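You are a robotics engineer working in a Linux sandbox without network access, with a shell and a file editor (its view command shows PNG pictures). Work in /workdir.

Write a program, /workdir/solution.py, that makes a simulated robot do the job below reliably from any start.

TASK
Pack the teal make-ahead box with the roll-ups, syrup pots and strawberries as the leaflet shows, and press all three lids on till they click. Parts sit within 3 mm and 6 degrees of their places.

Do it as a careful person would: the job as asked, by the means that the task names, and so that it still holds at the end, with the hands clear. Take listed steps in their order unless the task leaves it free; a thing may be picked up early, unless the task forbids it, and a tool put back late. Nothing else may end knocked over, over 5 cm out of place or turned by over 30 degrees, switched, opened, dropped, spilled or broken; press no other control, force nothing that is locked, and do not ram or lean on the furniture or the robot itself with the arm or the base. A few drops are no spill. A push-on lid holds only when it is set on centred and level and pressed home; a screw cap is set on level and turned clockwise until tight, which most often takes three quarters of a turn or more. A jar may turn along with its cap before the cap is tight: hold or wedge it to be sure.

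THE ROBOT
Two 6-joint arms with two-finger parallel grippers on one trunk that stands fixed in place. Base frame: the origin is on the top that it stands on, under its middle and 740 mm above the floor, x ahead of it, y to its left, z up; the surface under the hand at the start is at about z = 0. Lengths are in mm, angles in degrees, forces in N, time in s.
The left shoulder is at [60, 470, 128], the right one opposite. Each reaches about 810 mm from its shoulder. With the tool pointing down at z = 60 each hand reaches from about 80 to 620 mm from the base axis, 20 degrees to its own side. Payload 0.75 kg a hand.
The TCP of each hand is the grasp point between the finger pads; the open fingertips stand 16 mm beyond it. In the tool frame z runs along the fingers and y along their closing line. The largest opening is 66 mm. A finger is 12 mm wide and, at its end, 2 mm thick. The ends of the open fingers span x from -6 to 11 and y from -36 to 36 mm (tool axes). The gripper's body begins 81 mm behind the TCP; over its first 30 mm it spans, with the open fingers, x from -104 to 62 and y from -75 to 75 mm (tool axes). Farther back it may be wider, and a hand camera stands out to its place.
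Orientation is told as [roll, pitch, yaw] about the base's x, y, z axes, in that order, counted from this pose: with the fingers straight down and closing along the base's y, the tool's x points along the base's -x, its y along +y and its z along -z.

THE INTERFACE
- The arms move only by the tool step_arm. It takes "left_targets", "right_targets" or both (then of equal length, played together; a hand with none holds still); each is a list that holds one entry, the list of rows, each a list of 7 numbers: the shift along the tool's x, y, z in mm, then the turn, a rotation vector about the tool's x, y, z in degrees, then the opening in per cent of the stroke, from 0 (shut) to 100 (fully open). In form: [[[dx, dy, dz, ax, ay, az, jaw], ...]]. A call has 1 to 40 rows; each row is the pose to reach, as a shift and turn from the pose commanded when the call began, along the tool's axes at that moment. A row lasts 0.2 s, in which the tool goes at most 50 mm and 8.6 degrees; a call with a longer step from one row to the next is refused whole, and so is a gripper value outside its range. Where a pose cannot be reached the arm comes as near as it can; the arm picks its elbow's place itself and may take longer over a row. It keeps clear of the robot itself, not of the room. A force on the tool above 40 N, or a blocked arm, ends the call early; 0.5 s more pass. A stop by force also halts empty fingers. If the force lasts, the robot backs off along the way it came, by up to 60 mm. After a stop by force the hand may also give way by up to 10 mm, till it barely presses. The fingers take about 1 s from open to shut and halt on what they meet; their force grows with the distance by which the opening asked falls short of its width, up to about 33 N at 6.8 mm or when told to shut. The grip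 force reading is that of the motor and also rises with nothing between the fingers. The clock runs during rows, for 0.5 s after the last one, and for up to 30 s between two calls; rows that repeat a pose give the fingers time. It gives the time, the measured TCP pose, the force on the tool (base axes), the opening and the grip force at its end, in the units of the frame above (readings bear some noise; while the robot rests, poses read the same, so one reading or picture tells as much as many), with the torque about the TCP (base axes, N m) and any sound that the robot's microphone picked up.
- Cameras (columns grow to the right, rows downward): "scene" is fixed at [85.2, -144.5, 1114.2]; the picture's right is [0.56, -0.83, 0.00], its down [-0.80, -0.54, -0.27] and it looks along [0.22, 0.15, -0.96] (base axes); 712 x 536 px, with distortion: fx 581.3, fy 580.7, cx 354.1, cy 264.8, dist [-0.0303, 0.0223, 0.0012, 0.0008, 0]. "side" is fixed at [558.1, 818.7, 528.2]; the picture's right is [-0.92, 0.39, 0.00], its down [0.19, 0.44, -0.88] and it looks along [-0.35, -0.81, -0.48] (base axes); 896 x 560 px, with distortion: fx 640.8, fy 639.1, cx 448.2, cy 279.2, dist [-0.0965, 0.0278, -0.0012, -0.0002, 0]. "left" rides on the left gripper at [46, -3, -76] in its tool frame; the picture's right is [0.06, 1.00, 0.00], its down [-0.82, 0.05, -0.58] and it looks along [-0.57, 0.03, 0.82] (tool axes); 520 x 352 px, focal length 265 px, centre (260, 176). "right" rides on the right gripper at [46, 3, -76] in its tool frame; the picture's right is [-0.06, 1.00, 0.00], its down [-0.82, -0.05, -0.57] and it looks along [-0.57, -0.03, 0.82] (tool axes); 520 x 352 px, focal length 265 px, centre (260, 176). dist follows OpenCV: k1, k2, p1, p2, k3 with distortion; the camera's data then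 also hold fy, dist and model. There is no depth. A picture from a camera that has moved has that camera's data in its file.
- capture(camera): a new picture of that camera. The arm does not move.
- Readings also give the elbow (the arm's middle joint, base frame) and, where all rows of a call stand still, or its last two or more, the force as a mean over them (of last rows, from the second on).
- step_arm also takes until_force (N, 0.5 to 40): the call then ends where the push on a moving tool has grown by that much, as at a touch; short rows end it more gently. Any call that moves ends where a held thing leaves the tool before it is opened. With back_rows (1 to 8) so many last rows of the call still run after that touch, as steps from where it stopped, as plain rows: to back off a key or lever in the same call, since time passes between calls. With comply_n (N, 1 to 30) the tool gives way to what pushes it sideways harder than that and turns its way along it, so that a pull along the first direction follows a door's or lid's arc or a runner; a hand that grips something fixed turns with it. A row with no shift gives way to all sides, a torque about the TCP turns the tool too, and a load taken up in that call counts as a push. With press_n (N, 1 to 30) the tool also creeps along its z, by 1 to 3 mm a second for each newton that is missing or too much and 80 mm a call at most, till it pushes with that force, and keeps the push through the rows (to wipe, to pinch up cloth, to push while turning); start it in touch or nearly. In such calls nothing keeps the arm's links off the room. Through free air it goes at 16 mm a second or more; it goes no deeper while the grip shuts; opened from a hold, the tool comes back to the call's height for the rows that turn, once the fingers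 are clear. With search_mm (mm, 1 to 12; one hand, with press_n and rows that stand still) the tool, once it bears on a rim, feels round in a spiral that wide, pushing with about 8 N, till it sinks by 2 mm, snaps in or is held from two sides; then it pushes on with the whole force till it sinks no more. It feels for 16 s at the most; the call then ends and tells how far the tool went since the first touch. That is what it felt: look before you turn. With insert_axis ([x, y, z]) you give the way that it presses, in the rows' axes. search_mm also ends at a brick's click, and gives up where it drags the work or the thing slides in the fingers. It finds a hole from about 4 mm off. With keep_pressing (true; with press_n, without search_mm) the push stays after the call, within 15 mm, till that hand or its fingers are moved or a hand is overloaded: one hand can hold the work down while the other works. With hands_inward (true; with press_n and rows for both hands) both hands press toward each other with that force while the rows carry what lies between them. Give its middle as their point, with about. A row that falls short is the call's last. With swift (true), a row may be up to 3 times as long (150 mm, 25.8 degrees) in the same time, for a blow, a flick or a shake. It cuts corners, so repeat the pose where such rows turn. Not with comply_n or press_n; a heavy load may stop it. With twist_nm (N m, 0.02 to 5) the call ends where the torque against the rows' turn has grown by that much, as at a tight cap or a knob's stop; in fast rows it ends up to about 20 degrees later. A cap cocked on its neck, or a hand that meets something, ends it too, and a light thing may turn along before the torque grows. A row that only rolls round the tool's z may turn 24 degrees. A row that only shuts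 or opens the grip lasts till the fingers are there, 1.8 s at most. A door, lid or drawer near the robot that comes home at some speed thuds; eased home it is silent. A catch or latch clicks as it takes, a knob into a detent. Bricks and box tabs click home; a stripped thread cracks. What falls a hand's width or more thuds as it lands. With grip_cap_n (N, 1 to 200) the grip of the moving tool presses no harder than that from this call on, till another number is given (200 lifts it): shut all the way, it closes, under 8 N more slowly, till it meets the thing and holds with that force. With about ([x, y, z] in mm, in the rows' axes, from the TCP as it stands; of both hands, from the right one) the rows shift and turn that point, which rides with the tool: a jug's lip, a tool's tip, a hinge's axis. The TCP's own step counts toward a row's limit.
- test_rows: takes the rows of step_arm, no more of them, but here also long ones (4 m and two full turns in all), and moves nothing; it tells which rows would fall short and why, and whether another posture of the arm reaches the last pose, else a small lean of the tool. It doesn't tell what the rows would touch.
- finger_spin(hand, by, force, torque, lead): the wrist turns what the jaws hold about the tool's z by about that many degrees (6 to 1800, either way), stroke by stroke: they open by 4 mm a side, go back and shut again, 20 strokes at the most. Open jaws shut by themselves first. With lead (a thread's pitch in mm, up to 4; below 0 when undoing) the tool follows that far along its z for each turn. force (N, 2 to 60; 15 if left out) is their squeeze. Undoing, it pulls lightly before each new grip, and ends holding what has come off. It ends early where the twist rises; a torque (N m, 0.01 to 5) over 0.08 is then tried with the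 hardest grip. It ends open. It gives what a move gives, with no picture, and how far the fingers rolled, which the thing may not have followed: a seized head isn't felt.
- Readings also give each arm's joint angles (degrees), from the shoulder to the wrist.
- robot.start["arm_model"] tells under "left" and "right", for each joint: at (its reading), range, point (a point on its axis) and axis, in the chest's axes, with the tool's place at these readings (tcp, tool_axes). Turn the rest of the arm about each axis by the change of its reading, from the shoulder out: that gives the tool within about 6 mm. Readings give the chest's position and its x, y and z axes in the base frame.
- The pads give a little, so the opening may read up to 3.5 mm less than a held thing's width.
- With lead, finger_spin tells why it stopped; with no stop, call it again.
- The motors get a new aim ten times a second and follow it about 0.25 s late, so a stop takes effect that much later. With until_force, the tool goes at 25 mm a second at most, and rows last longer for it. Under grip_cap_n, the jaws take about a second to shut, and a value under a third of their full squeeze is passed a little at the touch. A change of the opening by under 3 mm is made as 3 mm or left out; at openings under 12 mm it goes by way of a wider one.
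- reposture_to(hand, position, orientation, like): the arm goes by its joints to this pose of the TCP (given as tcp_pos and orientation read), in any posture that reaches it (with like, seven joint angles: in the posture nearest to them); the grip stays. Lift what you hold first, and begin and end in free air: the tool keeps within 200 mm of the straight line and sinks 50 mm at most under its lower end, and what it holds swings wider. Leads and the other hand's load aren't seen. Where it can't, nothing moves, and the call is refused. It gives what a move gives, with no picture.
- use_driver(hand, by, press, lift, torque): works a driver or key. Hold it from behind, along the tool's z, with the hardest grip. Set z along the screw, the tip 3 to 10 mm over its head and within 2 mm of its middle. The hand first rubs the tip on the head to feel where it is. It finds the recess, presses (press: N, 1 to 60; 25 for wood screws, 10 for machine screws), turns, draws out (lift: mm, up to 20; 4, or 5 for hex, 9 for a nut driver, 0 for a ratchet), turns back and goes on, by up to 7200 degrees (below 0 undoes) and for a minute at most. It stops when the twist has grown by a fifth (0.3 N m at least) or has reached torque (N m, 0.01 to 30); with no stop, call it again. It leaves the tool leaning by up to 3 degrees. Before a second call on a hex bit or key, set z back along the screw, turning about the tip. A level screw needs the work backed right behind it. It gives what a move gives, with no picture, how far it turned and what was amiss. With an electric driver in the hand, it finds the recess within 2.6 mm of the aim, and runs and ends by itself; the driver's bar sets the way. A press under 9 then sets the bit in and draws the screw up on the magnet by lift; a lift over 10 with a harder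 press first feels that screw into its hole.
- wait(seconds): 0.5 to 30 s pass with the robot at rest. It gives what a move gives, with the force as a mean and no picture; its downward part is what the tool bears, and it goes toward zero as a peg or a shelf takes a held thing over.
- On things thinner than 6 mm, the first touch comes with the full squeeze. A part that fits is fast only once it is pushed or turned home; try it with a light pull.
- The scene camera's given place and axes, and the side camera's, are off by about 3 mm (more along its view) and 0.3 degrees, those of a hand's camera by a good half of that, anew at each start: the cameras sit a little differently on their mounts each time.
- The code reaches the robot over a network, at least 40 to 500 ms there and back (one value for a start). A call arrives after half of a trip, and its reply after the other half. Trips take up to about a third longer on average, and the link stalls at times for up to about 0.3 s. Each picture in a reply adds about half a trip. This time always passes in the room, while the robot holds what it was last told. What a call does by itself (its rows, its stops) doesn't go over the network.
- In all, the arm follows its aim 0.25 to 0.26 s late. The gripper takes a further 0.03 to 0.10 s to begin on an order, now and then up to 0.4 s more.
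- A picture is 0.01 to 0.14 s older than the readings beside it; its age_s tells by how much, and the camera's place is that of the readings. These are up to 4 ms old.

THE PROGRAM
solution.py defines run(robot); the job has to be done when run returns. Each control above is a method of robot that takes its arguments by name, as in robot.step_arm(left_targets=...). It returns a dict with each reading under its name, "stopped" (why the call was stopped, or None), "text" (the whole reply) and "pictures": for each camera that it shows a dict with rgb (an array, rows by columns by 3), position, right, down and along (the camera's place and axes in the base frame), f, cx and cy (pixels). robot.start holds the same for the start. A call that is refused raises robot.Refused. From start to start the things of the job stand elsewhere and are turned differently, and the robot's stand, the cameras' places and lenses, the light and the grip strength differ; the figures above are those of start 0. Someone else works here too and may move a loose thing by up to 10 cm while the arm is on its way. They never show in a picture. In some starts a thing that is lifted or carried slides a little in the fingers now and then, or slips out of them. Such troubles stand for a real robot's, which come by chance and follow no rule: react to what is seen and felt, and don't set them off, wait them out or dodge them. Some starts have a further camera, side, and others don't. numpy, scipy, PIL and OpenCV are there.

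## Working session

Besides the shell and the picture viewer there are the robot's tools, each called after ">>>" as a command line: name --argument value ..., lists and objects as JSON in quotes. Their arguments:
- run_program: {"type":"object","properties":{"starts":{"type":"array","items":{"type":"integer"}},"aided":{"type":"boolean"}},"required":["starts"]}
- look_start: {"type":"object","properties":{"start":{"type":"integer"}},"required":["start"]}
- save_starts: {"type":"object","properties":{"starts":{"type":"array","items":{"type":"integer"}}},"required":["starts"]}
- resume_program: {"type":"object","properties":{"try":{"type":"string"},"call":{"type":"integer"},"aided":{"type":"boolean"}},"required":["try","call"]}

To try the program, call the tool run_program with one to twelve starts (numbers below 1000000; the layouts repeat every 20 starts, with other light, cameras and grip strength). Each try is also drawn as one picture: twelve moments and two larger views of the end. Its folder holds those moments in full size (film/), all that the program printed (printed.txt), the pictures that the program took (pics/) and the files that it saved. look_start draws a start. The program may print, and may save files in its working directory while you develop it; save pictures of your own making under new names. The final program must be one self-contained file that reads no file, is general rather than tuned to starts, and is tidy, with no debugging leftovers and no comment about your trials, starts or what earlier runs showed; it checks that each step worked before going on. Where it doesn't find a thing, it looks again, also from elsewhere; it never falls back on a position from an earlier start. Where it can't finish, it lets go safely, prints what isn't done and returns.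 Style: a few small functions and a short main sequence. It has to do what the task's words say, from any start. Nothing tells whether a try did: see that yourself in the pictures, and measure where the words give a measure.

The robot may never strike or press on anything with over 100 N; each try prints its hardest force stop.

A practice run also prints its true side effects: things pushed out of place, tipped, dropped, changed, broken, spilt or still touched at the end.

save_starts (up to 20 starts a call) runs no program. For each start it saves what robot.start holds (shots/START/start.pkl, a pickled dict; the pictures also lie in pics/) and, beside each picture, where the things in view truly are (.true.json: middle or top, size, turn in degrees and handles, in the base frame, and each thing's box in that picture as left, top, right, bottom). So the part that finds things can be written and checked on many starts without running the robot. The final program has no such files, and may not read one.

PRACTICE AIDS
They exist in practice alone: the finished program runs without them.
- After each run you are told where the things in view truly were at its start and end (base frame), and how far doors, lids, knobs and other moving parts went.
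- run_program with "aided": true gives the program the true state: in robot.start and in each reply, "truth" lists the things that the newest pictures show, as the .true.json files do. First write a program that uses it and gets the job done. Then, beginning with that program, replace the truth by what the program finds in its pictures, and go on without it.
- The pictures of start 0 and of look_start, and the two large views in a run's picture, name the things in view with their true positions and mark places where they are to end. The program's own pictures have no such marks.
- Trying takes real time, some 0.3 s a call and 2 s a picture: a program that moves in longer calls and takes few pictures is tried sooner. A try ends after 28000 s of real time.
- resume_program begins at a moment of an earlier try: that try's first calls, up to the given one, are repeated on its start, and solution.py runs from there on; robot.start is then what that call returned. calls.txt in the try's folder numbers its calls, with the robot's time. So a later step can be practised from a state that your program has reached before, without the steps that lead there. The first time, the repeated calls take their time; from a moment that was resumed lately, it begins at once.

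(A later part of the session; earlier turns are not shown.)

```bash
cd /workdir; cat dev/src/c_parts.py dev/src/d_belief.py
```

```text
# ---------------------------------------------------------------- the parts
# A part's origin is the middle of its underside, a roll-up's is on its axis.
# The box's x points to its pot end.

SIGNS = (-1, 1)
TRAY_FLOOR = 4.3


def box_solids():
    solids = wall(rounded(114.8, 93, 6.8, [(-3.2, 0), (0, 3.2), (0, 55.2), (-0.8, 56), (-2.2, 56),
                                           (-3, 55.2), (-3, 0.5)]))
    ring = wall(rounded(21.65, 21.65, 21.65, [(0, 1), (0, 10.9), (-2.15, 10.9), (-2.15, 1)], 4))
    for s in SIGNS:
        solids += [block((17, 58), (s * y - 1.43, s * y + 1.43), (1, 13)) for y in (20.55, 73.55)]
        solids += [block((56.6, 59.4), (s * 19.4, s * 74.7), (1, 13.01))]
        solids += [block((9 + k * 2.6, 9 + k * 5.45), (s * 83.3, s * 91), (1, 42.5)) for k in SIGNS]
        solids += [block((106, 113), (s * 2.6, s * 5.45), (1, 42.5))]
        solids += [piece + (83.5, s * 47, 0) for piece in ring]
    return solids + [block((-112.3, 112.3), (-90.5, 90.5), (0.6, 3))]


def divider_solids(half, ribs):
    plate = np.r_[block((4.7 - half, half - 4.7), (-2, 2), [0]), block((-half, half), (-2, 2), (4.7, 46))]
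    return [plate] + [block((s * 2.6, s * 5.5), (-6, 6), (0.2, 38.5)) for s in SIGNS if ribs]


def rack_solids():
    solids = [block((-54, 54), (-86, 86), (0, 3)), block((-29.8, 29.8), (-1.8, 1.8), (1, 40))]
    for s in SIGNS:
        for k in SIGNS:
            solids += [block((s * 50.9, s * 53.9), (k * 12, k * 79), (1, 12))]
            solids += [block((s * 31.2, s * 36.9), (k * y - 1.85, k * y + 1.85), (1, 15))
                       for y in (10.5, 41.65, 48.6, 79.7)]
    return solids


def roll_solids():
    profile = [(10.7, -47.6), (12.8, -44.8), (12.8, 44.8), (10.7, 47.6)]
    return [lathe(profile)[:, [2, 0, 1]]]


def pot_solids():
    collar = rounded(21.4, 21.4, 21.4, [(0, 26.5), (0, 33), (-1.9, 33), (-1.9, 26.5)], 6)
    return [lathe([(18.3, 0), (19.4, 26.6)])] + wall(collar)


def berry_solids():
    profile = [(7.4, -18.5), (11.1, -17.5), (15.1, -12), (16.6, -5), (15.4, 2), (13.2, 9), (9.7, 16),
               (5.6, 22), (1.5, 23.6)]
    lying = level(-0.5, -0.3, 14.2, -7) @ pose(turn=(0, 24.2, 0))
    return [carried(lying, lathe(profile, 24)[:, [2, 0, 1]])]


def handle_solids():
    return [np.vstack(rounded(34.8, 7.8, 2, [(0, 12), (0, 25.3), (-1.7, 27)], 2))]


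def tray_solids():
    rim = [(-1, 0), (0, 3), (0, 9.5), (-1, 10.5), (-2.5, 10.5), (-3.5, 9.5), (-4, 0.2)]
    return wall(rounded(160, 155, 14, rim)) + [np.vstack(rounded(158, 153, 12, [(0, 0.1), (0, TRAY_FLOOR)]))]


def both_fingers(finger, opening):
    return [(np.array(finger) + (0, opening / 2, 0)) * (1, s, 1) for s in SIGNS]


PAD = (3, 0, 16)          # the middle of the fingertips, in the tool's frame
FINGER_OUTLINE = [(8.75, 0, 16), (-1.5, 0, 16), (23.2, 36.7, -60), (-29.85, 7.9, -62)]
FINGER = np.r_[block((-1.5, 8.75), (0, 1.5), [16]), block((-18, 18), (1, 18.5), [-24]),
               block((-28, 29), (2.5, 26), [-48]), block((-22, 22), (3, 26), [-78])]
HAND = [block((-22, 22), (-75, 75), (-105, -78.5)), block((-35, 25), (-30, 30), (-240, -100)),
        block((-104, -30), (-32, 32), (-150, -101))]
CAMERA = block((30, 70), (-24, 24), (-100, -62))
FINGER_SKIN = ndimage.zoom(FINGER.reshape(4, 2, 2, 3), (10, 2.5, 1, 1), order=1).reshape(-1, 3)
HAND_SKIN = ndimage.zoom(np.reshape(HAND + [CAMERA], (4, 2, 2, 2, 3)), (1, 3, 3, 1, 1), order=1).reshape(-1, 3)


def contrast(more, less, gain):
    """A tint that tells how much the colour channels 'more' outweigh the channels 'less'."""
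    def tint(colours):
        a, b = colours[..., more].mean(-1), colours[..., less].mean(-1)
        return gain * (a - b) / (a + b + 20)
    return tint


def teal(colours):
    return np.clip(contrast([1, 2], [0], 5)(colours), -0.1, 1)


def white(colours):
    return np.log(colours.min(-1) + 20)


def syrupy(colours):
    return white(colours) + 1.2 * RED(colours)


def golden(colours):
    red, green, blue = np.moveaxis(colours, -1, 0)
    return np.clip(np.minimum(WARM(colours), 7.5 * (green - blue) / (abs(red - blue) + 3) - 2.7), -0.3, 2)


def black(colours):
    return np.clip((110 - colours.max(-1)) / 50, 0, 1)


WARM, COOL = contrast([0], [2], 2.5), contrast([2], [0], 4)
RED, YELLOW = contrast([0], [1], 2.5), contrast([1], [2], 2.5)
TEAL_RANGE = ((160, 200), (0.36, 2), (20, 999))
WHITE_RANGE = ((-99, 999), (-1, 0.36), (105, 999))
ROUND, HALVES = range(0, 360, 15), (0, 180)


@dataclass(eq=False)
class Kind:
    """A kind of thing: how it looks, and how it is held."""

    name: str
    count: int
    solids: list
    tint: object              # a function of colour that falls across its silhouette
    colour: tuple             # bounds of hue, saturation and value
    coloured: int = 1         # so many of the first solids show that colour
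    clear: tuple = ()         # further solids, which are see-through
    turns: tuple = HALVES     # the turns about z that leave it the same
    twins: tuple = (0,)       # the turns at which it looks much alike
    holds: tuple = ()         # x, y, z where the fingers may close on it, and the yaw of their closing line from y
    past: float = 0           # how far the fingertips go past that point
    width: float = 0          # between the fingers
    squeeze: float = 200      # N
    leans: tuple = ((0, 0),)  # how the tool may lean, sideways and backward
    soft: bool = False        # it flattens in the grip
    swing: tuple = (0.5, 6, 0.5)    # how far it is apt to turn between the fingers, in the tool's axes
    axes: tuple = (0, 2)      # those of its axes whose direction can be seen

    def __post_init__(self):
        self.shape = Shape(self.solids)
        self.body = Shape([*self.solids, *self.clear]) if self.clear else self.shape
        self.bottom, self.top = self.body.bounds[[0, -1], 2]

    def doubt(self, shift, rise, tilt):
        """A covariance of its pose, with a yaw that moves its ends about as far as the shift."""
        yaw = 0 if self.turns is ROUND else np.degrees(0.8 * shift / abs(self.shape.bounds[:, :2]).max())
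        return variances(shift, shift, rise, tilt, tilt, yaw + 0.1)

    def grips(self):
        """The poses in which the tool can hold it, apart from those that its symmetry gives."""
        spins = HALVES if len(self.turns) == 1 else [0]
        return [level(*hold) @ level(yaw=spin) @ pose(turn=(*lean, 0)) @ DOWN
                @ pose((-PAD[0], 0, self.past - PAD[2]))
                for hold, spin, lean in product(self.holds, spins, self.leans)]

    def fills(self, opening):
        """Whether fingers that have shut to this opening hold it."""
        return max(1.5, self.width - 8) < opening < self.width + 3


TRAY = Kind("tray", 2, tray_solids(), COOL, ((-99, 999), (-1, 0.35), (35, 999)), coloured=16, twins=(0, 90))
BOX = Kind("box", 1, box_solids(), teal, TEAL_RANGE, coloured=16, turns=(0,), twins=HALVES,
           holds=[(-113.3, 0, 42, 90), (-14, 91.5, 42), (-14, -91.5, 42)], past=12, width=3, swing=(3, 3, 1))
LID = Kind("box lid", 1, handle_solids(), teal, TEAL_RANGE,
           clear=[block((-118.5, 118.5), (-96.5, 96.5), (0, 12))],
           holds=[(0, 0, 21)], past=4, width=15.6)
RACK = Kind("rack", 1, rack_solids(), WARM, ((17, 31), (0.5, 2), (90, 999)),
            holds=[(0, 0, 30)], past=10, width=3.6)
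LONG = Kind("long divider", 1, divider_solids(88.5, True), white, WHITE_RANGE,
            holds=[(0, 0, 32)], past=6, width=12)
SHORT = Kind("short divider", 1, divider_solids(50, False), white, WHITE_RANGE,
             holds=[(0, 0, 37)], past=10, width=4)
ROLL = Kind("roll-up", 4, roll_solids(), golden, ((27, 40), (0.56, 2), (40, 999)), axes=(0,),
            holds=[(0, 0, 0)], past=6, width=25.6, squeeze=4, soft=True,
            leans=[(lean, 0) for lean in (0, -9, 9, -14, 14)])
CAP = Kind("pot lid", 2, [lathe([(24, 0), (24, 9.4), (23.4, 10.4)])], YELLOW, ((39, 62), (0.52, 2), (60, 999)),
           turns=ROUND, axes=(2,), holds=[(0, 0, 6)], past=3.5, width=48, squeeze=8,
           leans=[(0, lean) for lean in (0, 12, 24)])
BERRY = Kind("strawberry", 2, berry_solids(), RED, ((-15, 12), (0.5, 2), (30, 999)),
             turns=(0,), twins=range(0, 360, 30), axes=(0,),
             holds=[(0, 0, 11, 90)], past=4.5, width=43, squeeze=5, swing=(1, 0, 1))
POT = Kind("syrup pot", 2, pot_solids(), syrupy, ((10, 29), (0.45, 2), (40, 210)), turns=ROUND, axes=(2,),
           holds=[(0, 0, 29.5)], past=7, width=42, squeeze=8)
KINDS = [TRAY, BOX, LID, RACK, ROLL, CAP, BERRY, LONG, SHORT, POT]


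# ---------------------------------------------------------------- what is where

class Belief:
    """A Kalman filter over the poses of cameras and things and the errors of the arms."""

    def __init__(self):
        self.links, self.doubt = [], np.zeros((0, 0))

    def add(self, link, doubt):
        self.links.append(link)
        self.doubt = block_diag(self.doubt, doubt)
        return slice(len(self.doubt) - len(doubt), len(self.doubt))

    def between(self, camera, thing):
        """The thing's pose in the camera, its slopes in the filter's state, and its covariance."""
        place = thing.place()
        J = thing.slopes(place) - camera.slopes(place)
        T = inv(camera.place()) @ place
        shake = adjoint(inv(T)) @ variances(0.2, 0.2, 0.3, 0.05, 0.05, 0.05) @ adjoint(inv(T)).T
        misfit = variances(*[norm(T[:3, 3]) / 1200] * 3, 0.1, 0.1, 0.1)
        return T, J, J @ self.doubt @ J.T + shake + misfit

    def update(self, camera, thing, fit):
        so_far = np.zeros(len(self.doubt))
        for _ in range(3):
            T, J, spread = self.between(camera, thing)
            gain = self.doubt @ J.T @ inv(np.eye(6) + fit.information @ spread)
            total = gain @ (fit.information @ (twist(inv(T) @ fit.pose) + J @ so_far) + fit.pull)
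            for link in self.links:
                link.correct((total - so_far)[link.span])
            so_far = total
        self.doubt -= gain @ fit.information @ J @ self.doubt
        self.doubt = (self.doubt + self.doubt.T) / 2


class Link:
    """A frame with an uncertain pose, fixed in the room or riding on a parent link."""

    def __init__(self, belief, T, doubt, parent=None):
        self.belief, self.pose, self.parent = belief, T, parent
        self.span = belief.add(self, doubt)

    def place(self):
        return self.parent.place() @ self.pose if self.parent else self.pose

    def own_slopes(self):
        return np.eye(6)

    def slopes(self, frame):
        """How a frame that rides on this link moves with the filter's state."""
        J = self.parent.slopes(frame) if self.parent else np.zeros((6, len(self.belief.doubt)))
        J[:, self.span] = adjoint(inv(frame) @ self.place()) @ self.own_slopes()
        return J

    def correct(self, step):
        self.pose = nudged(self.pose, step)

    def loosen(self, doubt):
        self.belief.doubt[self.span, self.span] += doubt

    def restart(self, T, doubt, parent=None):
        self.pose, self.parent = T, parent
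        self.belief.doubt[self.span] = self.belief.doubt[:, self.span] = 0
        self.loosen(doubt)
```

```bash
cd /workdir; cat dev/src/e_arm.py dev/src/f_room.py
```

```text
# ---------------------------------------------------------------- the arms

SHOULDERS = {"left": (60, 470, 128), "right": (60, -470, 128)}
JOINTS = [((0, 0, 0), 2), ((0, 0, 0), 1), ((59.55, 0, 300), 1),
          ((0, 0, 200), 2), ((0, 0, 100), 1), ((0, 0, 104.8), 2)]
MASSES = [(0.8, (0, 0, 0)), (0.8, (20, 0, 210)), (0.32, (0, 0, 105)),
          (0.41, (0, 0, 50)), (0.12, (0, 0, 45)), (0.8, (10, 0, 0))]
WRIST = 199.8             # from the wrist's middle to the TCP
STROKE = 66


class Setback(Exception):
    """A step went wrong."""


def joint_frames(side, angles):
    """The frames of the six joints, and last that of the tool."""
    frames = [pose(SHOULDERS[side])]
    for angle, (offset, axis) in zip(angles, JOINTS):
        frames.append(frames[-1] @ pose(offset, np.eye(3)[axis] * angle))
    return frames[1:] + [frames[-1] @ pose((0, 0, 95))]


def wrist_of(side, tool):
    return tool[:3, 3] - WRIST * tool[:3, 2] - SHOULDERS[side]


def joint_angles(side, tool):
    wrist = wrist_of(side, tool)
    upper, fore, crank = np.hypot(59.55, 300), 300, np.arctan2(59.55, 300)
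    bend = np.arccos(np.clip((wrist @ wrist - upper ** 2 - fore ** 2) / (2 * upper * fore), -1, 1))
    waist = np.arctan2(wrist[1], wrist[0])
    shoulder = (np.arctan2(norm(wrist[:2]), wrist[2]) - crank
                - np.arctan2(fore * np.sin(bend), upper + fore * np.cos(bend)))
    forearm = Rotation.from_euler("ZY", [waist, shoulder + bend + crank]).as_matrix()
    hand = Rotation.from_matrix(forearm.T @ tool[:3, :3]).as_euler("ZYZ")
    return np.degrees([waist, shoulder, bend + crank, *hand])


def gravity_torques(frames):
    centres = np.array([carried(frame, centre) for frame, (_, centre) in zip(frames, MASSES)])
    weights = np.outer([mass for mass, _ in MASSES], (0, 0, -9.81e-3))
    return np.array([frames[j][:3, axis] @ np.cross(centres[j:] - frames[j][:3, 3], weights[j:]).sum(0)
                     for j, (_, axis) in enumerate(JOINTS)])


class Arm(Link):
    """An arm whose link is its tool's true pose.

    Its errors are six joint offsets, three joints' sag under gravity and its base's shift.
    It commands each joint ahead of its goal by what friction will hold back.
    """

    def __init__(self, robot, side, belief):
        self.robot, self.side = robot, side
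        self.errors = np.r_[np.zeros(6), -0.06, -0.08, -0.2, np.zeros(3)]
        super().__init__(belief, None, variances(1.5, 1.5, 1.5, 3, 2, 2.5, 0.05, 0.08, 0.2, 0.7, 0.7, 1.8))
        self.read(robot.start)
        self.mount = inv(self.read_pose) @ View(robot.start["pictures"][side]).told_pose
        self.aim, self.jaw, self.clicks = self.read_pose, STROKE, 0
        self.way = np.zeros(6)                      # how each joint turned last, from -1 to 1
        self.friction = np.array([0.08, 0.25, 0.45, 0.18, 0.2, 0.16])
        self.lag_doubt = np.array([variances(1, s) for s in (0.04, 0.25, 0.15, 0.05, 0.06, 0.05)])

    def read(self, reply):
        turn = Rotation.from_euler("xyz", reply[self.side + "_orientation"], degrees=True)
        self.opening = reply[self.side + "_opening"]
        self.take_reading(pose(reply[self.side + "_tcp_pos"], turn.as_rotvec(degrees=True)) @ DOWN)

    def take_reading(self, tool):
        self.read_pose, self.angles = tool, joint_angles(self.side, tool)
        self.torques = gravity_torques(joint_frames(self.side, self.angles))
        self.correct(0)

    def bias(self, torques):
        return self.errors[:6] + np.r_[0, self.errors[6:9], 0, 0] * torques

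    def correct(self, step):
        self.errors = self.errors + step
        self.frames = joint_frames(self.side, self.angles + self.bias(self.torques))
        self.pose = pose(self.errors[9:]) @ self.frames[-1]

    def own_slopes(self):
        back = inv(self.frames[-1])
        turns = np.array([adjoint(back @ frame)[:, 3 + axis]
                          for frame, (_, axis) in zip(self.frames, JOINTS)]).T
        return np.c_[turns, (turns * self.torques)[:, 1:4], adjoint(back)[:, :3]]

    def readings_for(self, tool):
        """The joint readings at which the tool truly has this pose, and the torques there."""
        angles = joint_angles(self.side, pose(-self.errors[9:]) @ tool)
        torques = gravity_torques(joint_frames(self.side, angles))
        return angles - self.bias(torques), torques

    def strain(self, tool):
        """Grows as a pose comes nearer to the arm's limits, the trunk or a side wall; 1 is too near."""
        angles = self.readings_for(tool)[0]
        frames, shoulder = joint_frames(self.side, angles), SHOULDERS[self.side]
        knuckles = carried(frames[-1], block((-28, 28), (-58, 58), [-50]))
        return max((norm(wrist_of(self.side, tool)) - 400) / 200,
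                   (170 - norm((knuckles - shoulder)[:, :2], axis=1).min()) / 66,
                   (105 - norm(carried(tool, HAND_SKIN)[:, :2], axis=1).min()) / 50,
                   (abs(carried(frames[1], (0, 0, 300))[1]) - abs(shoulder[1])) / 110,
                   (angles[4] - 60) / 62, abs(angles[3]) / 150, abs(angles[5]) / 168)

    def lead(self, torques):
        sag = np.array([0, 0.45 - 0.15 * torques[1], -0.3, 0, 0, 0])
        return sag + self.way * (self.friction + [0, 0.08 * abs(torques[1]), 0, 0, 0, 0])

    def learn_lag(self, travel):
        """After a free move: corrects the friction and what the robot is taken to aim at."""
        aimed = joint_angles(self.side, self.aim)
        for j, miss in enumerate(aimed - self.angles - self.lead(self.torques)):
            doubt, slopes = self.lag_doubt[j], np.array([1, self.way[j]])
            doubt[0, 0] += 0.08 ** 2 + (0.3 * min(travel / 200, 1)) ** 2 + 25 * (abs(miss) > 1.2)
            gain = doubt @ slopes / (slopes @ doubt @ slopes + 0.13 ** 2)
            doubt -= np.outer(gain, slopes @ doubt)
            aimed[j] -= gain[0] * miss
            self.friction[j] += gain[1] * miss
        self.aim = joint_frames(self.side, aimed)[-1]

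    def route(self, goals, pace):
        """Tool poses along straight lines through the goals, turning the way the wrist can."""
        here, poses = self.pose, []
        for goal in goals:
            spin = wrap(heading(goal) - heading(here))
            a, b = joint_angles(self.side, here), joint_angles(self.side, goal)
            spin += 360 * np.round(((b[0] - b[5]) - (a[0] - a[5]) - spin) / 360)
            lean = twist(inv(level(yaw=spin) @ here) @ goal)[3:]
            shift = goal[:3, 3] - here[:3, 3]
            n = int(max(norm(shift) / pace, (abs(spin) + norm(lean)) / 6)) + 1
            for part in np.arange(1, n + 1) / n:
                between = level(yaw=spin * part) @ here @ pose(turn=lean * part)
                between[:3, 3] = here[:3, 3] + shift * part
                poses.append(between)
            here = goal
        return poses

    def send(self, aims, **options):
        """Commands these poses one after the other, in as many calls as it takes."""
        steps = []
        for last, aim in zip([self.aim] + aims, aims):
            step = twist(inv(last) @ aim)
            n = int(max(norm(step[:3]) / 48, norm(step[3:]) / 8.3)) + 1
            steps += [nudged(last, step * k / n) for k in range(1, n + 1)]
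        for k in range(0, len(steps), 40):
            rows = [[*twist(inv(self.aim) @ aim).tolist(), 100 * self.jaw / STROKE] for aim in steps[k:k + 40]]
            try:
                reply = self.robot.step_arm(**{self.side + "_targets": [rows]}, **options)
            except self.robot.Refused as reason:
                raise Setback(reason) from reason
            self.read(reply)
            self.clicks += any(word in str(reply.get("heard")) for word in ("snap", "click"))
            self.aim = self.read_pose if reply["stopped"] else steps[k:k + 40][-1]
            if reply["stopped"]:
                raise Setback(reply["stopped"])

    def move(self, *goals, pace=30, touch=False, **options):
        """Takes the tool through these true poses; with touch, it may be held up on the way."""
        start, last, aims = self.pose, self.angles, []
        for tool in self.route(goals, pace):
            angles, torques = self.readings_for(tool)
            self.way, last = np.clip(self.way + (angles - last) / 0.1, -1, 1), angles
            aims.append(joint_frames(self.side, angles + self.lead(torques))[-1])
        self.send(aims + aims[-1:], **options)
        travel = norm(twist(inv(start) @ self.pose) * (1, 1, 1, 2, 2, 2))
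        self.loosen(variances(*[0.02] * 6, 0, 0, 0, 0.1, 0.1, 0.1) * travel / 100)
        if not touch:
            self.learn_lag(travel)

    def miss(self, goal):
        return self.pose[:3, 3] - goal[:3, 3]

    def travel(self, goal, height=100, **options):
        """Goes to a pose, crossing the table no lower than this height."""
        z = max(height, min(self.pose[2, 3], goal[2, 3]))
        self.move(*[raised(T, z - T[2, 3]) for T in (self.pose, goal) if T[2, 3] < z - 3], goal, **options)
        if norm(self.miss(goal)) > 6:
            self.move(goal, **options)
        if norm(self.miss(goal)) > 10:
            raise Setback(f"the {self.side} hand falls short")

    def draw_back(self, distance):
        """Backs out of a contact along the tool's axis, and finds out what the robot then aims at."""
        self.send([self.aim @ pose((0, 0, -distance * part / 6)) for part in (1, 2, 3, 4, 5, 6, 6)])
        self.way[1:3] = -1
        self.learn_lag(300)

    def set_jaw(self, jaw, **options):
        self.jaw = float(np.clip(jaw, 0, STROKE))
        self.send([self.aim] * 2, **options)

    def viewpoint(self, target, yaw, slant, distance):
        """The tool pose whose camera looks at a point along the heading yaw, slant off the plumb line."""
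        camera = level(*target, yaw) @ pose(turn=(0, -slant, 0)) @ pose((0, 0, distance))
        return camera @ pose(turn=(0, 23, 0)) @ DOWN @ pose(-self.mount[:3, 3])

    def overview(self, target, swerve=0, slant=30, distance=320):
        """An easy viewpoint on a point, about this far round from the line from the shoulder to it."""
        x, y, _ = np.subtract(target, SHOULDERS[self.side])
        yaw = np.degrees(np.arctan2(y, x)) + swerve
        return min((self.viewpoint(target, yaw + more, slant, distance) for more in (0, -30, 30, -70, 70)),
                   key=lambda tool: max(self.strain(tool), 0.8))

    def park(self):
        out = np.sign(SHOULDERS[self.side][1])
        self.travel(level(250, 490 * out, 250, -50 * out) @ DOWN)


# ---------------------------------------------------------------- looking

Shot = namedtuple("Shot", "camera view hands")


class Thing(Link):
    def __init__(self, belief, kind):
        super().__init__(belief, level(300), np.zeros((6, 6)))
        self.kind, self.shape, self.known = kind, kind.shape, False
        self.slacks = []          # covariances of what may befall it unseen, the likeliest first
        self.rough = False        # only the scene camera has told its place
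        self.origin = None        # where it was taken from
        self.spurned = []         # the tool poses that have failed to fetch it

    def rest(self, place, doubt, parent=None):
        """Takes it to stand free at about this place in the room."""
        self.restart(inv(parent.place()) @ place if parent else place, doubt, parent)
        self.shape, self.slacks = self.kind.shape, [self.kind.doubt(5, 0, 0)]
        if self.kind is not BOX:
            self.slacks.append(self.kind.doubt(5, 4, 5))

    def lose(self):
        self.rest(self.place(), np.zeros((6, 6)))
        self.known = False

    def span_z(self):
        """The heights of its lowest and its highest point."""
        heights = carried(self.place(), np.vstack(self.kind.body.corners))[:, 2]
        return heights.min(), heights.max()

    def overlaps(self, place, other):
        """Whether at this place its middle would be within another thing's bounds."""
        if other.parent is self or other.kind is TRAY and self.kind is not TRAY:
            return False
        middle = carried(inv(other.place()) @ place, self.shape.bounds.mean(0))
        return (abs(middle - other.kind.body.bounds.mean(0)) < np.ptp(other.kind.body.bounds, axis=0) / 2 + 5).all()

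    def hold(self, arm, grip):
        """Takes it to be centred between the fingers, which have closed at about this grip."""
        kind, pinch = self.kind, adjoint(grip @ pose(PAD) @ level(z=-self.kind.past))
        off = twist(inv(arm.place()) @ self.place() @ grip) * (1, 0, 1, 0, 1, 0)
        doubt = variances(0.7, 0.2, 0.7, 0.4, 1, 0.3 if kind.squeeze > 10 else 1)
        self.restart(nudged(np.eye(4), off) @ inv(grip), pinch @ doubt @ pinch.T, arm)
        self.slacks = [pinch @ variances(3, 0.3, 3, *kind.swing) @ pinch.T]
        if kind.soft:
            flat, turn = (arm.opening + 0.5) / kind.width, grip[:3, :3]
            self.shape = Shape([solid @ turn * (1, flat, flat ** -0.5) @ turn.T for solid in kind.solids])


class Room:
    """The robot, its cameras and the things round it."""

    def __init__(self, robot):
        self.robot, self.belief = robot, Belief()
        self.arms = {side: Arm(robot, side, self.belief) for side in SHOULDERS}
        self.cameras = {side: Link(self.belief, arm.mount, variances(2, 2, 2.5, 0.25, 0.25, 0.25), arm)
                        for side, arm in self.arms.items()}
        self.cameras["scene"] = Link(self.belief, View(robot.start["pictures"]["scene"]).told_pose,
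                                     variances(0, 0, 10, 0, 0, 0))
        self.things = [Thing(self.belief, kind) for kind in KINDS for _ in range(kind.count)]
        self.box = next(thing for thing in self.things if thing.kind is BOX)

    def other(self, arm):
        return next(other for other in self.arms.values() if other is not arm)

    def load(self, arm):
        return next((thing for thing in self.things if thing.parent is arm), None)

    def known(self, but=None):
        return [thing for thing in self.things if thing.known and thing is not but]

    def capture(self, name):
        view = View(self.robot.capture(camera=name)["pictures"][name])
        if name in self.arms:
            self.arms[name].take_reading(view.told_pose @ inv(self.arms[name].mount))
        hands = [(arm, Shape(both_fingers(FINGER, arm.opening) + HAND, 100)) for arm in self.arms.values()]
        return Shot(self.cameras[name], view, hands)

    def calibrate_mount(self, side):
        """The open fingers show how a hand's camera sits on its mount."""
        arm, shot = self.arms[side], self.capture(side)
        fingers = Link(self.belief, np.eye(4), np.zeros((6, 6)), arm)
        T, _, doubt = self.belief.between(shot.camera, fingers)
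        fit = match(shot.view, Shape(both_fingers(FINGER_OUTLINE, arm.opening)), black, T, doubt)
        if fit and fit.share > 0.6:
            self.belief.update(shot.camera, fingers, fit)

    def fit(self, shot, thing, slack=0):
        back = inv(shot.camera.place())
        covers = [(other.shape, back @ other.place(), 0.7) for other in self.known(but=thing)]
        covers += [(shape, back @ arm.place(), 1.0) for arm, shape in shot.hands]
        T, _, doubt = self.belief.between(shot.camera, thing)
        return match(shot.view, thing.shape, thing.kind.tint, T, doubt + slack, covers)

    def measure(self, shot, thing, slacks=()):
        """True if a thing is seen, False if it is missing, None if it is out of view.

        It is taken to have moved within one of the slacks only if that fits clearly better.
        """
        best, taken = self.fit(shot, thing), 0
        if best is None:
            return None
        seen = best.share > 0.55 and best.surprise < 20
        for slack in slacks:
            fit = self.fit(shot, thing, slack)
            if fit and fit.share > 0.55 and (not seen or fit.score > best.score + 0.06):
                best, taken, seen = fit, slack, True
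        if seen:
            thing.loosen(taken + thing.rough * thing.kind.doubt(30, 0, 0))
            thing.rough = False
            self.belief.update(shot.camera, thing, best)
        return seen

    def look(self, name, *focus):
        """Measures what a camera sees and seeks the lost things in focus; tells what was seen."""
        shot, seen = self.capture(name), {}
        for thing in sorted(self.known(), key=lambda thing: (thing.kind is not BOX, thing in focus)):
            if name in self.arms and thing.kind is not TRAY:
                seen[thing] = self.measure(shot, thing, thing.slacks if thing in focus else ())
        for kind in KINDS:
            lost = [thing for thing in focus if thing.kind is kind and not thing.known]
            places = likely_places(shot.view, shot.camera.place(), kind) if lost else []
            for thing in lost:
                seen[thing] = self.seek(shot, thing, places)
        return seen

    def floor(self, x, y):
        """The height of the tray or table at a point."""
        trays = [thing for thing in self.known() if thing.kind is TRAY]
        on_tray = any(TRAY.shape.gap(carried(inv(tray.place()), [(x, y, 2)])) < 0 for tray in trays)
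        return TRAY_FLOOR * on_tray

    def clearance(self, points, *but):
        """How near these points come to the things in the room."""
        return min([thing.kind.body.gap(carried(inv(thing.place()), points))
                    for thing in self.known() if thing not in but], default=15)

    def seek(self, shot, thing, places):
        """Tries a lost thing at each of these places and keeps the one that fits best."""
        kind, last, found = thing.kind, thing.place(), []
        doubt = kind.doubt(5, 2.5 if kind is ROLL else 0.4, 0.2)
        for x, y, yaw in places:
            z = self.floor(x, y) * (1.7 if kind is ROLL else 1) - kind.bottom
            thing.rest(level(x, y, z, yaw), doubt)
            fit = self.fit(shot, thing)
            if fit and max(fit.share, fit.score) > 0.55:
                place = upright(shot.camera.place() @ fit.pose, z)
                if not any(thing.overlaps(place, other) for other in self.known()):
                    found.append((fit.score, place, fit))
        if not found:
            thing.rest(last, doubt)
            return False
        _, place, fit = max(found, key=lambda entry: entry[0])
        thing.rest(place, doubt)
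        thing.known, thing.rough = True, kind is not BOX
        if shot.camera.parent:
            self.measure(shot, thing)
        return True
```

```bash
cd /workdir; cat dev/src/g_job.py; cat dev/dbg.py
```

```text
# ---------------------------------------------------------------- finding

STATIONS = [(x, y, 10) for x, y in product((380, 200), (-340, -110, 110, 340))]


def visit(room, arm, target, *focus, **view):
    """Looks at a point with a hand's camera, the other hand being out of the way."""
    other, tool = room.other(arm), arm.overview(target, **view)
    if apart(other.pose, tool) < 280 and not room.load(other):
        other.park()
    arm.jaw = STROKE
    arm.travel(tool)
    room.look(arm.side, *focus)


def find(room, thing):
    """Seeks a lost thing: where it was, then from above, then all over the table."""
    last = (*thing.place()[:2, 3], 10)
    free = [arm for arm in room.arms.values() if not room.load(arm)]
    for target in [last, None, *sorted(STATIONS, key=lambda station: norm(np.subtract(station, last)))]:
        if thing.known:
            return
        if target:
            visit(room, min(free, key=lambda arm: arm.strain(arm.overview(target))), target, thing)
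        else:
            for arm in free:
                arm.park()
            room.look("scene", thing)
    if not thing.known:
        raise Setback(f"the {thing.kind.name} is nowhere to be seen")


def survey(room):
    """Finds the things and calibrates each arm by looking at them from several sides."""
    for arm in room.arms.values():
        arm.park()
        room.calibrate_mount(arm.side)
    room.look("scene", *room.things)
    find(room, room.box)
    for arm in room.arms.values():
        middle = carried(room.box.place(), (0, 0, 30))
        for swerve, slant, distance in ((0, 35, 320), (-40, 42, 290), (40, 42, 290)):
            visit(room, arm, middle, room.box, swerve=swerve, slant=slant, distance=distance)
        visit(room, arm, middle * (1, 1, 0) + np.multiply(SHOULDERS[arm.side], (0, 0.65, 0)))
        arm.park()


# ---------------------------------------------------------------- planning

CARRY = 68                # how high the underside of a carried thing is


@dataclass(eq=False)
class Seat:
    """Where a part belongs, on the part in the seat base or else on the table."""

    kind: Kind
    base: object
    pose: np.ndarray
    meet: float           # from this far above it, the part may touch something
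    drop: float = -2      # this far above it, the part is let go
    snaps: bool = False
    thing: Thing = None
    tries: int = 0
    done: bool = False

    def place(self):
        return upright(self.base.thing.place(), 0) @ self.pose if self.base else self.pose

    def tool(self, turn, height=0):
        """The pose of the tool that holds the part here."""
        return raised(self.place() @ level(yaw=turn) @ inv(self.thing.pose), height)

    def offset(self):
        """How far the part is off: sideways, upward at its highest end, and in angle."""
        kind, T = self.kind, inv(self.place()) @ self.thing.place()
        cosine = max(min(level(yaw=turn)[:3, k] @ T[:3, k] for k in kind.axes) for turn in kind.turns)
        ends = kind.shape.bounds[-1, :2] * (1, 2 in kind.axes)
        return np.array([norm(T[:2, 3]), T[2, 3] + abs(T[2, :2]) @ ends, np.degrees(np.arccos(min(cosine, 1)))])

    def filled(self):
        limits = np.minimum(np.add((1.9, 2.2, 4), 0.4 * self.tries), (3, 3.5, 6)) if self.base else (15, 6, 10)
        return (self.offset() < limits).all()


def free_spot(room):
    """The place for the box, clear of other things, where both hands reach it best."""
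    floor = block(np.linspace(-122, 122, 30), np.linspace(-100, 100, 24), [7])
    spots = [level(x, y, 0, -90) for x, y in product(range(175, 330, 10), range(-65, 130, 10))]
    return min(spots, key=lambda spot: apart(spot, level(195, 5)) - 20 * min(room.clearance(carried(spot, floor), room.box), 10))


def elbow_room(room, thing, tool, jaw):
    """How near the hand comes to the neighbours of a thing."""
    return room.clearance(carried(tool, np.vstack(both_fingers(FINGER_SKIN, jaw) + [HAND_SKIN])), thing)


def jaw_for(room, thing, tool):
    """The widest opening round a thing that its neighbours allow."""
    jaws = np.minimum(thing.kind.width + np.array([16, 12, 9, 6]), STROKE)
    gaps = np.array([elbow_room(room, thing, tool, jaw) for jaw in jaws])
    return jaws[np.argmax(gaps >= min(2, gaps.max() - 0.3))]


def awkwardness(room, arm, thing, tool):
    strain = max(arm.strain(tool), arm.strain(raised(tool, 65)))
    if strain > 1.3:
        return 10 * strain
    return strain ** 4 + 0.15 * max(0, 5 - elbow_room(room, thing, tool, thing.kind.width + 9))


def swerve_cost(arm, A, B):
    """A small cost for how far the wrist rolls between two tool poses."""
    return abs(joint_angles(arm.side, A)[5] - joint_angles(arm.side, B)[5]) / 1500


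def plan(room, seat):
    """The arm and the grip that suit both where the part is and where it goes."""
    thing, options = seat.thing, []
    for arm, grip in product(room.arms.values(), seat.kind.grips()):
        grips = [level(yaw=turn) @ grip for turn in seat.kind.turns]
        ends = [(awkwardness(room, arm, thing, seat.place() @ grip), seat.place() @ grip) for grip in grips]
        ends = sorted(ends, key=lambda end: end[0])[:4]
        for grip in grips:
            tool = upright(thing.place()) @ grip
            cost = awkwardness(room, arm, thing, tool) + min(c + swerve_cost(arm, tool, end) for c, end in ends)
            cost += apart(tool, arm.pose) / 2000 + swerve_cost(arm, arm.pose, tool) / 2
            cost += 0.3 * sum(norm(twist(inv(tool) @ failed)) < 20 for failed in thing.spurned)
            options.append((cost, arm, grip))
    return min(options, key=lambda option: option[0])[1:]


# ---------------------------------------------------------------- handling

def backed(tool, height):
    """The tool drawn back along its axis till its tips are at least this high."""
    return tool @ pose((0, 0, max(0, height - carried(tool, PAD)[2]) / tool[2, 2]))


def watch(room, arm, seat, busy=None):
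    """Posts a hand where it sees a seat from the side, or parks it if the other one is busy there."""
    post = arm.viewpoint((*seat.place()[:2, 3], 50), -110 * np.sign(SHOULDERS[arm.side][1]), 55, 350)
    arm.jaw = STROKE
    if busy is not None and apart(post, busy) < 200:
        arm.park()
    elif norm(arm.miss(post)) > 25:
        arm.travel(post)


def inspect(room, arms, *things):
    """Measures things with these hands' cameras; a loose one that none of them sees is lost."""
    looks = [room.look(arm.side, *things) for arm in arms]
    for thing in things:
        if not any(seen[thing] for seen in looks):
            if not isinstance(thing.parent, Arm):
                thing.lose()
            raise Setback(f"the {thing.kind.name} is not where it was")


def approach(room, arm, seat, grip):
    """Brings the open hand over a part and measures it."""
    thing = seat.thing
    hover = backed(upright(thing.place()) @ grip, thing.span_z()[1] + 85)
    watch(room, room.other(arm), seat, hover)
    arm.jaw = STROKE
    arm.travel(min(hover @ pose((35, 0, 0)), hover, key=lambda tool: max(arm.strain(tool), 0.9)))
    inspect(room, [arm], thing)
    arm.move(backed(upright(thing.place()) @ grip, max(CARRY, thing.span_z()[1] + 18)))
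    inspect(room, [arm, room.other(arm)] if thing.parent else [arm], thing)


def take(room, arm, thing, grip):
    """Closes the hand on the thing below it and lifts it a little."""
    tool = upright(thing.place()) @ grip
    thing.spurned.append(tool)
    arm.set_jaw(jaw_for(room, thing, tool))
    arm.move(backed(tool, thing.span_z()[1] + 5), pace=10)
    arm.move(tool, pace=6, touch=True)
    if norm(arm.miss(tool)) > 4.5:
        raise Setback(f"the fingers do not get round the {thing.kind.name}")
    arm.set_jaw(0, grip_cap_n=thing.kind.squeeze)
    if not thing.kind.fills(arm.opening):
        raise Setback(f"the fingers have missed the {thing.kind.name}")
    thing.spurned.pop()
    thing.origin = upright(thing.place())
    thing.hold(arm, grip)
    arm.move(raised(arm.pose, 25), pace=6, touch=True)
    room.look(arm.side, thing)


def wiggle(arm, goal, radius):
    """Circles the tips round a goal, by the wrist alone."""
    angles = np.arange(1, 13) * np.pi / 5
    sizes = np.degrees(radius / 240) * np.r_[0.5, np.ones(9), 0.5, 0]
    turns = sizes[:, None] * np.c_[np.sin(angles), np.cos(angles), 2 * np.sin(1.5 * angles)]
    arm.move(*[goal @ pose((0, 0, -WRIST)) @ pose(turn=turn) @ pose((0, 0, WRIST)) for turn in turns], touch=True)


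def carry(room, arm, seat):
    """Brings the part in a hand just over its seat; gives the turn in which it will go in."""
    thing, arms = seat.thing, [room.other(arm), arm]
    turn = min(seat.kind.turns, key=lambda turn: awkwardness(room, arm, thing, seat.tool(turn))
               + swerve_cost(arm, arm.pose, seat.tool(turn)))
    top = CARRY - seat.pose[2, 3] - seat.kind.bottom
    arm.move(raised(arm.pose, max(0, CARRY - thing.span_z()[0])), pace=10, touch=True)
    arm.move(seat.tool(turn, top), pace=15)
    watch(room, arms[0], seat)
    inspect(room, arms, *{thing, room.box})
    for height in (seat.meet + 14, seat.meet + 4):
        arm.move(seat.tool(turn, min(height, top)), pace=6)
    inspect(room, arms, *{thing, room.box})
    return turn


def insert(room, arm, seat, turn):
    """Lowers the part in a hand into its seat, wiggling it where it catches."""
    thing, arms = seat.thing, [room.other(arm), arm]
    arm.move(seat.tool(turn, seat.meet + 2), pace=3, touch=True)
    for radius in (0, 1, 1.8, 2.6, 3.4):
        goal = seat.tool(turn, max(seat.meet - 8, seat.drop))
        if radius:
            wiggle(arm, goal, radius)
        else:
            arm.move(goal, pace=3, touch=True)
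        inspect(room, arms, thing)
        if seat.offset()[1] < seat.meet - 2.5:
            arm.move(seat.tool(turn, seat.drop), pace=4, touch=True)
            return
    raise Setback(f"the {seat.kind.name} does not go in")


def let_go(room, arm, thing, fall=0):
    """Opens the fingers round a thing and draws them back."""
    arm.set_jaw(jaw_for(room, thing, arm.pose))
    if thing is room.box:
        thing.rest(upright(thing.place(), 0), BOX.doubt(3, 0.3, 0.15))
    else:
        thing.rest(raised(thing.place(), -fall), thing.kind.doubt(1.5, 1.5, 1.5), room.box)
    arm.move(backed(arm.pose, max(CARRY, thing.span_z()[1] + 18)), pace=8, touch=True)


def press(room, arm, seat):
    """Presses on the middle of a lid with the shut fingers; tells whether it clicked."""
    lid, clicks = seat.thing, arm.clicks
    tools = [level(*carried(lid.place(), (0, 0, lid.kind.top)), yaw) @ DOWN @ pose(-np.array(PAD)) for yaw in ROUND]
    tool = min(tools, key=lambda tool: max(arm.strain(tool), 0.7) + swerve_cost(arm, arm.pose, tool)
               - elbow_room(room, lid, tool, 8) / 50)
    arm.jaw = 8
    arm.move(backed(tool, lid.span_z()[1] + 40))
    arm.move(raised(tool, 4), pace=6)
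    arm.move(raised(tool, -3), pace=3, touch=True)
    for force in (20, 26, 30):
        if arm.clicks == clicks:
            arm.send([arm.aim] * 25, press_n=force)
    arm.draw_back(80)
    return arm.clicks > clicks


def recover(room):
    """After a setback: notes what has left the fingers, and gets the empty hands clear."""
    for arm in room.arms.values():
        thing = room.load(arm)
        if thing:
            arm.set_jaw(0)
            if thing.kind.fills(arm.opening):
                continue
            thing.lose()
        if carried(arm.pose, PAD)[2] < CARRY + 30:
            if arm.jaw == 0:
                arm.set_jaw(arm.opening + 9)
            arm.draw_back(70)


def attempt(room, seat):
    """Takes the next step toward filling a seat."""
    thing = seat.thing
    find(room, room.box)
    find(room, thing)
    arm = thing.parent
    if not isinstance(arm, Arm):
        arm, grip = plan(room, seat)
        approach(room, arm, seat, grip)
        if seat.filled():
            seat.done = not seat.snaps or press(room, arm, seat)
            if seat.done:
                return
            arm, grip = plan(room, seat)
            approach(room, arm, seat, grip)
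        take(room, arm, thing, grip)
    seat.tries += 1
    insert(room, arm, seat, carry(room, arm, seat))
    let_go(room, arm, thing, max(seat.drop, 0))


def fill(room, seat, taken):
    """Gets a part that isn't taken into a seat, trying again after setbacks."""
    spare = [thing for thing in room.things if thing.kind is seat.kind and thing not in taken]
    seat.thing = min(spare, key=lambda thing: (not thing.known, apart(thing.place(), seat.place())))
    for _ in range(10):
        try:
            attempt(room, seat)
        except Setback as trouble:
            print("Setback:", trouble)
            recover(room)
        if seat.done:
            return
    raise Setback(f"the {seat.kind.name} could not be put in place")


# ---------------------------------------------------------------- the job

def leaflet():
    """The seats in the leaflet's order."""
    box = Seat(BOX, None, level(), 10)
    rack = Seat(RACK, box, level(-54, 0, 3), 53)
    pots = [Seat(POT, box, level(83.5, y, 3), 8) for y in (47, -47)]
    return [box, Seat(LONG, box, level(9, 0, 3, 90), 39.5), Seat(SHORT, box, level(61.5, 0, 3), 39.5), rack,
            *[Seat(ROLL, rack, level(0, y, 18.8), 10) for y in (64.15, -64.15, 26.1, -26.1)],
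            *pots, *[Seat(CAP, pot, level(z=29), 7, snaps=True) for pot in pots],
            *[Seat(BERRY, box, level(36.8, y, 3, 90), 10, drop=4) for y in (47, -47)],
            Seat(LID, box, level(z=47.5), 8.5, snaps=True)]


def finish(room):
    """Sets down whatever is still held where it was taken from, and parks the hands."""
    for arm in room.arms.values():
        thing = room.load(arm)
        try:
            if thing:
                arm.travel(thing.origin @ inv(thing.pose), arm.pose[2, 3] + CARRY - thing.span_z()[0], pace=10, touch=True)
                let_go(room, arm, thing)
            arm.park()
        except Setback as trouble:
            print("Setback:", trouble)


def run(robot):
    room, seats = Room(robot), leaflet()
    try:
        survey(room)
        seats[0].pose = free_spot(room)
        for seat in seats:
            fill(room, seat, [other.thing for other in seats])
    except Setback as trouble:
        print("Stopped:", trouble)
    finish(room)
    undone = [seat.kind.name for seat in seats if not seat.done]
    print("Not done: " + ", ".join(undone) if undone else "The box is packed and its three lids have clicked.")


# ================================================================ development only
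import os, pickle, time, builtins, traceback
np.set_printoptions(precision=2, suppress=True, linewidth=200)
NAMES = {'make-ahead box': BOX, 'long divider': LONG, 'short divider': SHORT, 'roll-up rack': RACK, 'french toast roll-up': ROLL,
         'syrup pot': POT, 'syrup pot lid': CAP, 'garnish strawberry': BERRY, 'make-ahead box lid': LID}
DBG = dict(n=0, log=[], fits=[], truth=None, room=None, calls=0, reply=None)
LOGF = open(os.environ.get('TRACE', 'trace.txt'), 'w')
def say(*a, **k): builtins.print(*a, file=LOGF, **k); LOGF.flush()
def print(*a): builtins.print(*a); say('\nPRINT', *a)
def truth_of(r):
    t = r.get('truth')
    return None if t is None else (t['things'] if isinstance(t, dict) else t)
def true_pose(t):
    k = NAMES[t['name']]
    return level(t['centre'][0], t['centre'][1], t['centre'][2] - (k.top + k.bottom) / 2, t['yaw'])
def show(T): return '(%.1f %.1f %.1f | %.1f tilt %.1f)' % (*T[:3, 3], heading(T), np.degrees(np.arccos(min(1, abs(T[2, 2])))))
def packed(r):
    r = dict(r); r['pictures'] = {n: {**p, 'rgb': cv2.imencode('.png', p['rgb'][:, :, ::-1])[1]} for n, p in r.get('pictures', {}).items()}
    return r
class Spy:
    def __init__(s, r): s.r = r; s.Refused = r.Refused; s.start = r.start; DBG['log'].append(dict(kind='start', r=packed(r.start)))
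    def step_arm(s, **k):
        DBG['calls'] += 1; DBG['reply'] = r = s.r.step_arm(**k); DBG['log'].append(dict(kind='step', k=k, r=packed(r))); return r
    def capture(s, camera):
        DBG['calls'] += 1; r = s.r.capture(camera=camera); DBG['truth'] = truth_of(r); q = packed(r); DBG['pic'] = q['pictures'][camera]
        DBG['log'].append(dict(kind='capture', camera=camera, r=q)); return r
_send = Arm.send
def send(self, aims, **o):
    try: _send(self, aims, **o)
    finally:
        r = DBG['reply']; s = self.side
        extra = [l for l in r['text'].split('\n') if l and not l.startswith(('left_', 'right_', 'chest', 'clock', 'left joints', 'right joints'))]
        say(f"\n  #{DBG['calls']} t={r['clock']:.0f} {s[0]} {show(self.pose)} o{self.opening} F{r[s + '_contact_force']} g{r[s + '_grasp_force']}", o or '', r['stopped'] or '', extra or '', end='')
        DBG['log'].append(dict(kind='move', side=s, r={k: v for k, v in r.items() if k not in ('pictures', 'truth')}, aim=self.aim, way=self.way.copy(), pose=self.pose))
Arm.send = send
_move = Arm.move
def move(self, *goals, **o):
    _move(self, *goals, **o); say(' miss', self.miss(goals[-1]).round(1), end=''); DBG['log'][-1]['goal'] = goals[-1]; DBG['log'][-1]['opt'] = o
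Arm.move = move
_measure = Room.measure
_fit = Room.fit
def fit(self, *a):
    f = _fit(self, *a); DBG.setdefault('each', []).append(f); return f
Room.fit = fit
def measure(self, shot, thing, slacks=()):
    DBG['each'] = []; before = thing.place(); ok = _measure(self, shot, thing, slacks)
    each = ' '.join('-' if f is None else '%.2f/%.2f/%.0f' % (f.share, f.score, f.surprise) for f in DBG['each'])
    if ok is not None or slacks: DBG['fits'].append((thing, ok, twist(inv(before) @ thing.place()), each if slacks or not ok else ''))
    return ok
Room.measure = measure
_look = Room.look
def look(self, name, *a, **k):
    DBG['fits'] = []; t0 = time.process_time(); lost = [t for t in a if not t.known]; out = _look(self, name, *a, **k); DBG['n'] += 1
    cam = self.cameras[name]; txt = []
    for thing, ok, d, focus in DBG['fits']:
        s = f"{thing.kind.name}{'' if ok else ' NO' if ok is not None else ' HIDDEN'}" + (f' <{focus}>' if focus else '')
        if abs(d).max() > 1.2: s += ' d' + str(d.round(1))
        c = [true_pose(t) for t in DBG['truth'] or [] if NAMES.get(t['name']) is thing.kind]
        if c and ok:
            P = thing.place(); T = min(c, key=lambda T: norm(T[:3, 3] - P[:3, 3])); e = P[:3, 3] - T[:3, 3]
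            y = 0 if thing.kind.turns is ROUND else wrap(heading(P) - heading(T), 360 / len(thing.kind.turns))
            if abs(e).max() > 3 or abs(y) > 2.5: s += ' ERR(%.1f %.1f %.1f|%.1f)' % (*e, y)
        if s != thing.kind.name: txt.append(s)
    txt += [f"SOUGHT {t.kind.name} {show(t.place()) if t.known else 'MISSING'}" for t in lost]
    say(f"\nLOOK {DBG['n']} #{DBG['calls']} {name} {time.process_time() - t0:.1f}s:", '; '.join(txt), end='')
    jpg = DBG['pic']['rgb']
    DBG['log'].append(dict(kind='look', n=DBG['n'], name=name, png=jpg, pic={k: v for k, v in DBG['pic'].items() if k != 'rgb'}, cam=cam.place(), truth=DBG['truth'],
                           things=[(t.kind.name, t.place(), t.parent.side if isinstance(t.parent, Arm) else None, {f[0]: f[1] for f in DBG['fits']}.get(t)) for t in self.known()],
                           arms={s: (a.place(), a.opening, a.angles, a.errors, self.cameras[s].pose) for s, a in self.arms.items()}))
    return out
Room.look = look
def _wrap(name):
    f = globals()[name]
    def g(*a, **k):
        say(f"\n-- {name}", *[x.kind.name for x in a if isinstance(x, (Seat, Thing))], *[x.side for x in a if isinstance(x, Arm)], end='')
        return f(*a, **k)
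    globals()[name] = g
for _n in ('fill', 'approach', 'take', 'carry', 'insert', 'let_go', 'press', 'recover'): _wrap(_n)
_filled = Seat.filled
def filled(self):
    ok = _filled(self); say(f"\nCHECK {self.kind.name} {ok} offset {self.offset()} tries {self.tries} rel {twist(inv(self.place()) @ self.thing.place()).round(1)}", end='')
    B = [true_pose(t) for t in DBG['truth'] or [] if t['name'] == 'make-ahead box']
    c = [t for t in DBG['truth'] or [] if NAMES.get(t['name']) is self.kind]
    if B and c and self.base and self.tries:
        t = min(c, key=lambda t: norm(t['centre'] - self.thing.place()[:3, 3])); say(' TRUE in box', show(inv(B[0]) @ true_pose(t)), t['tilt'], end='')
    return ok
Seat.filled = filled
_run = run
def run(robot):
    try: _run(Spy(robot))
    except Exception: print(traceback.format_exc())
    finally: pickle.dump(DBG['log'], open(os.environ.get('LOG', 'log.pkl'), 'wb'))
```

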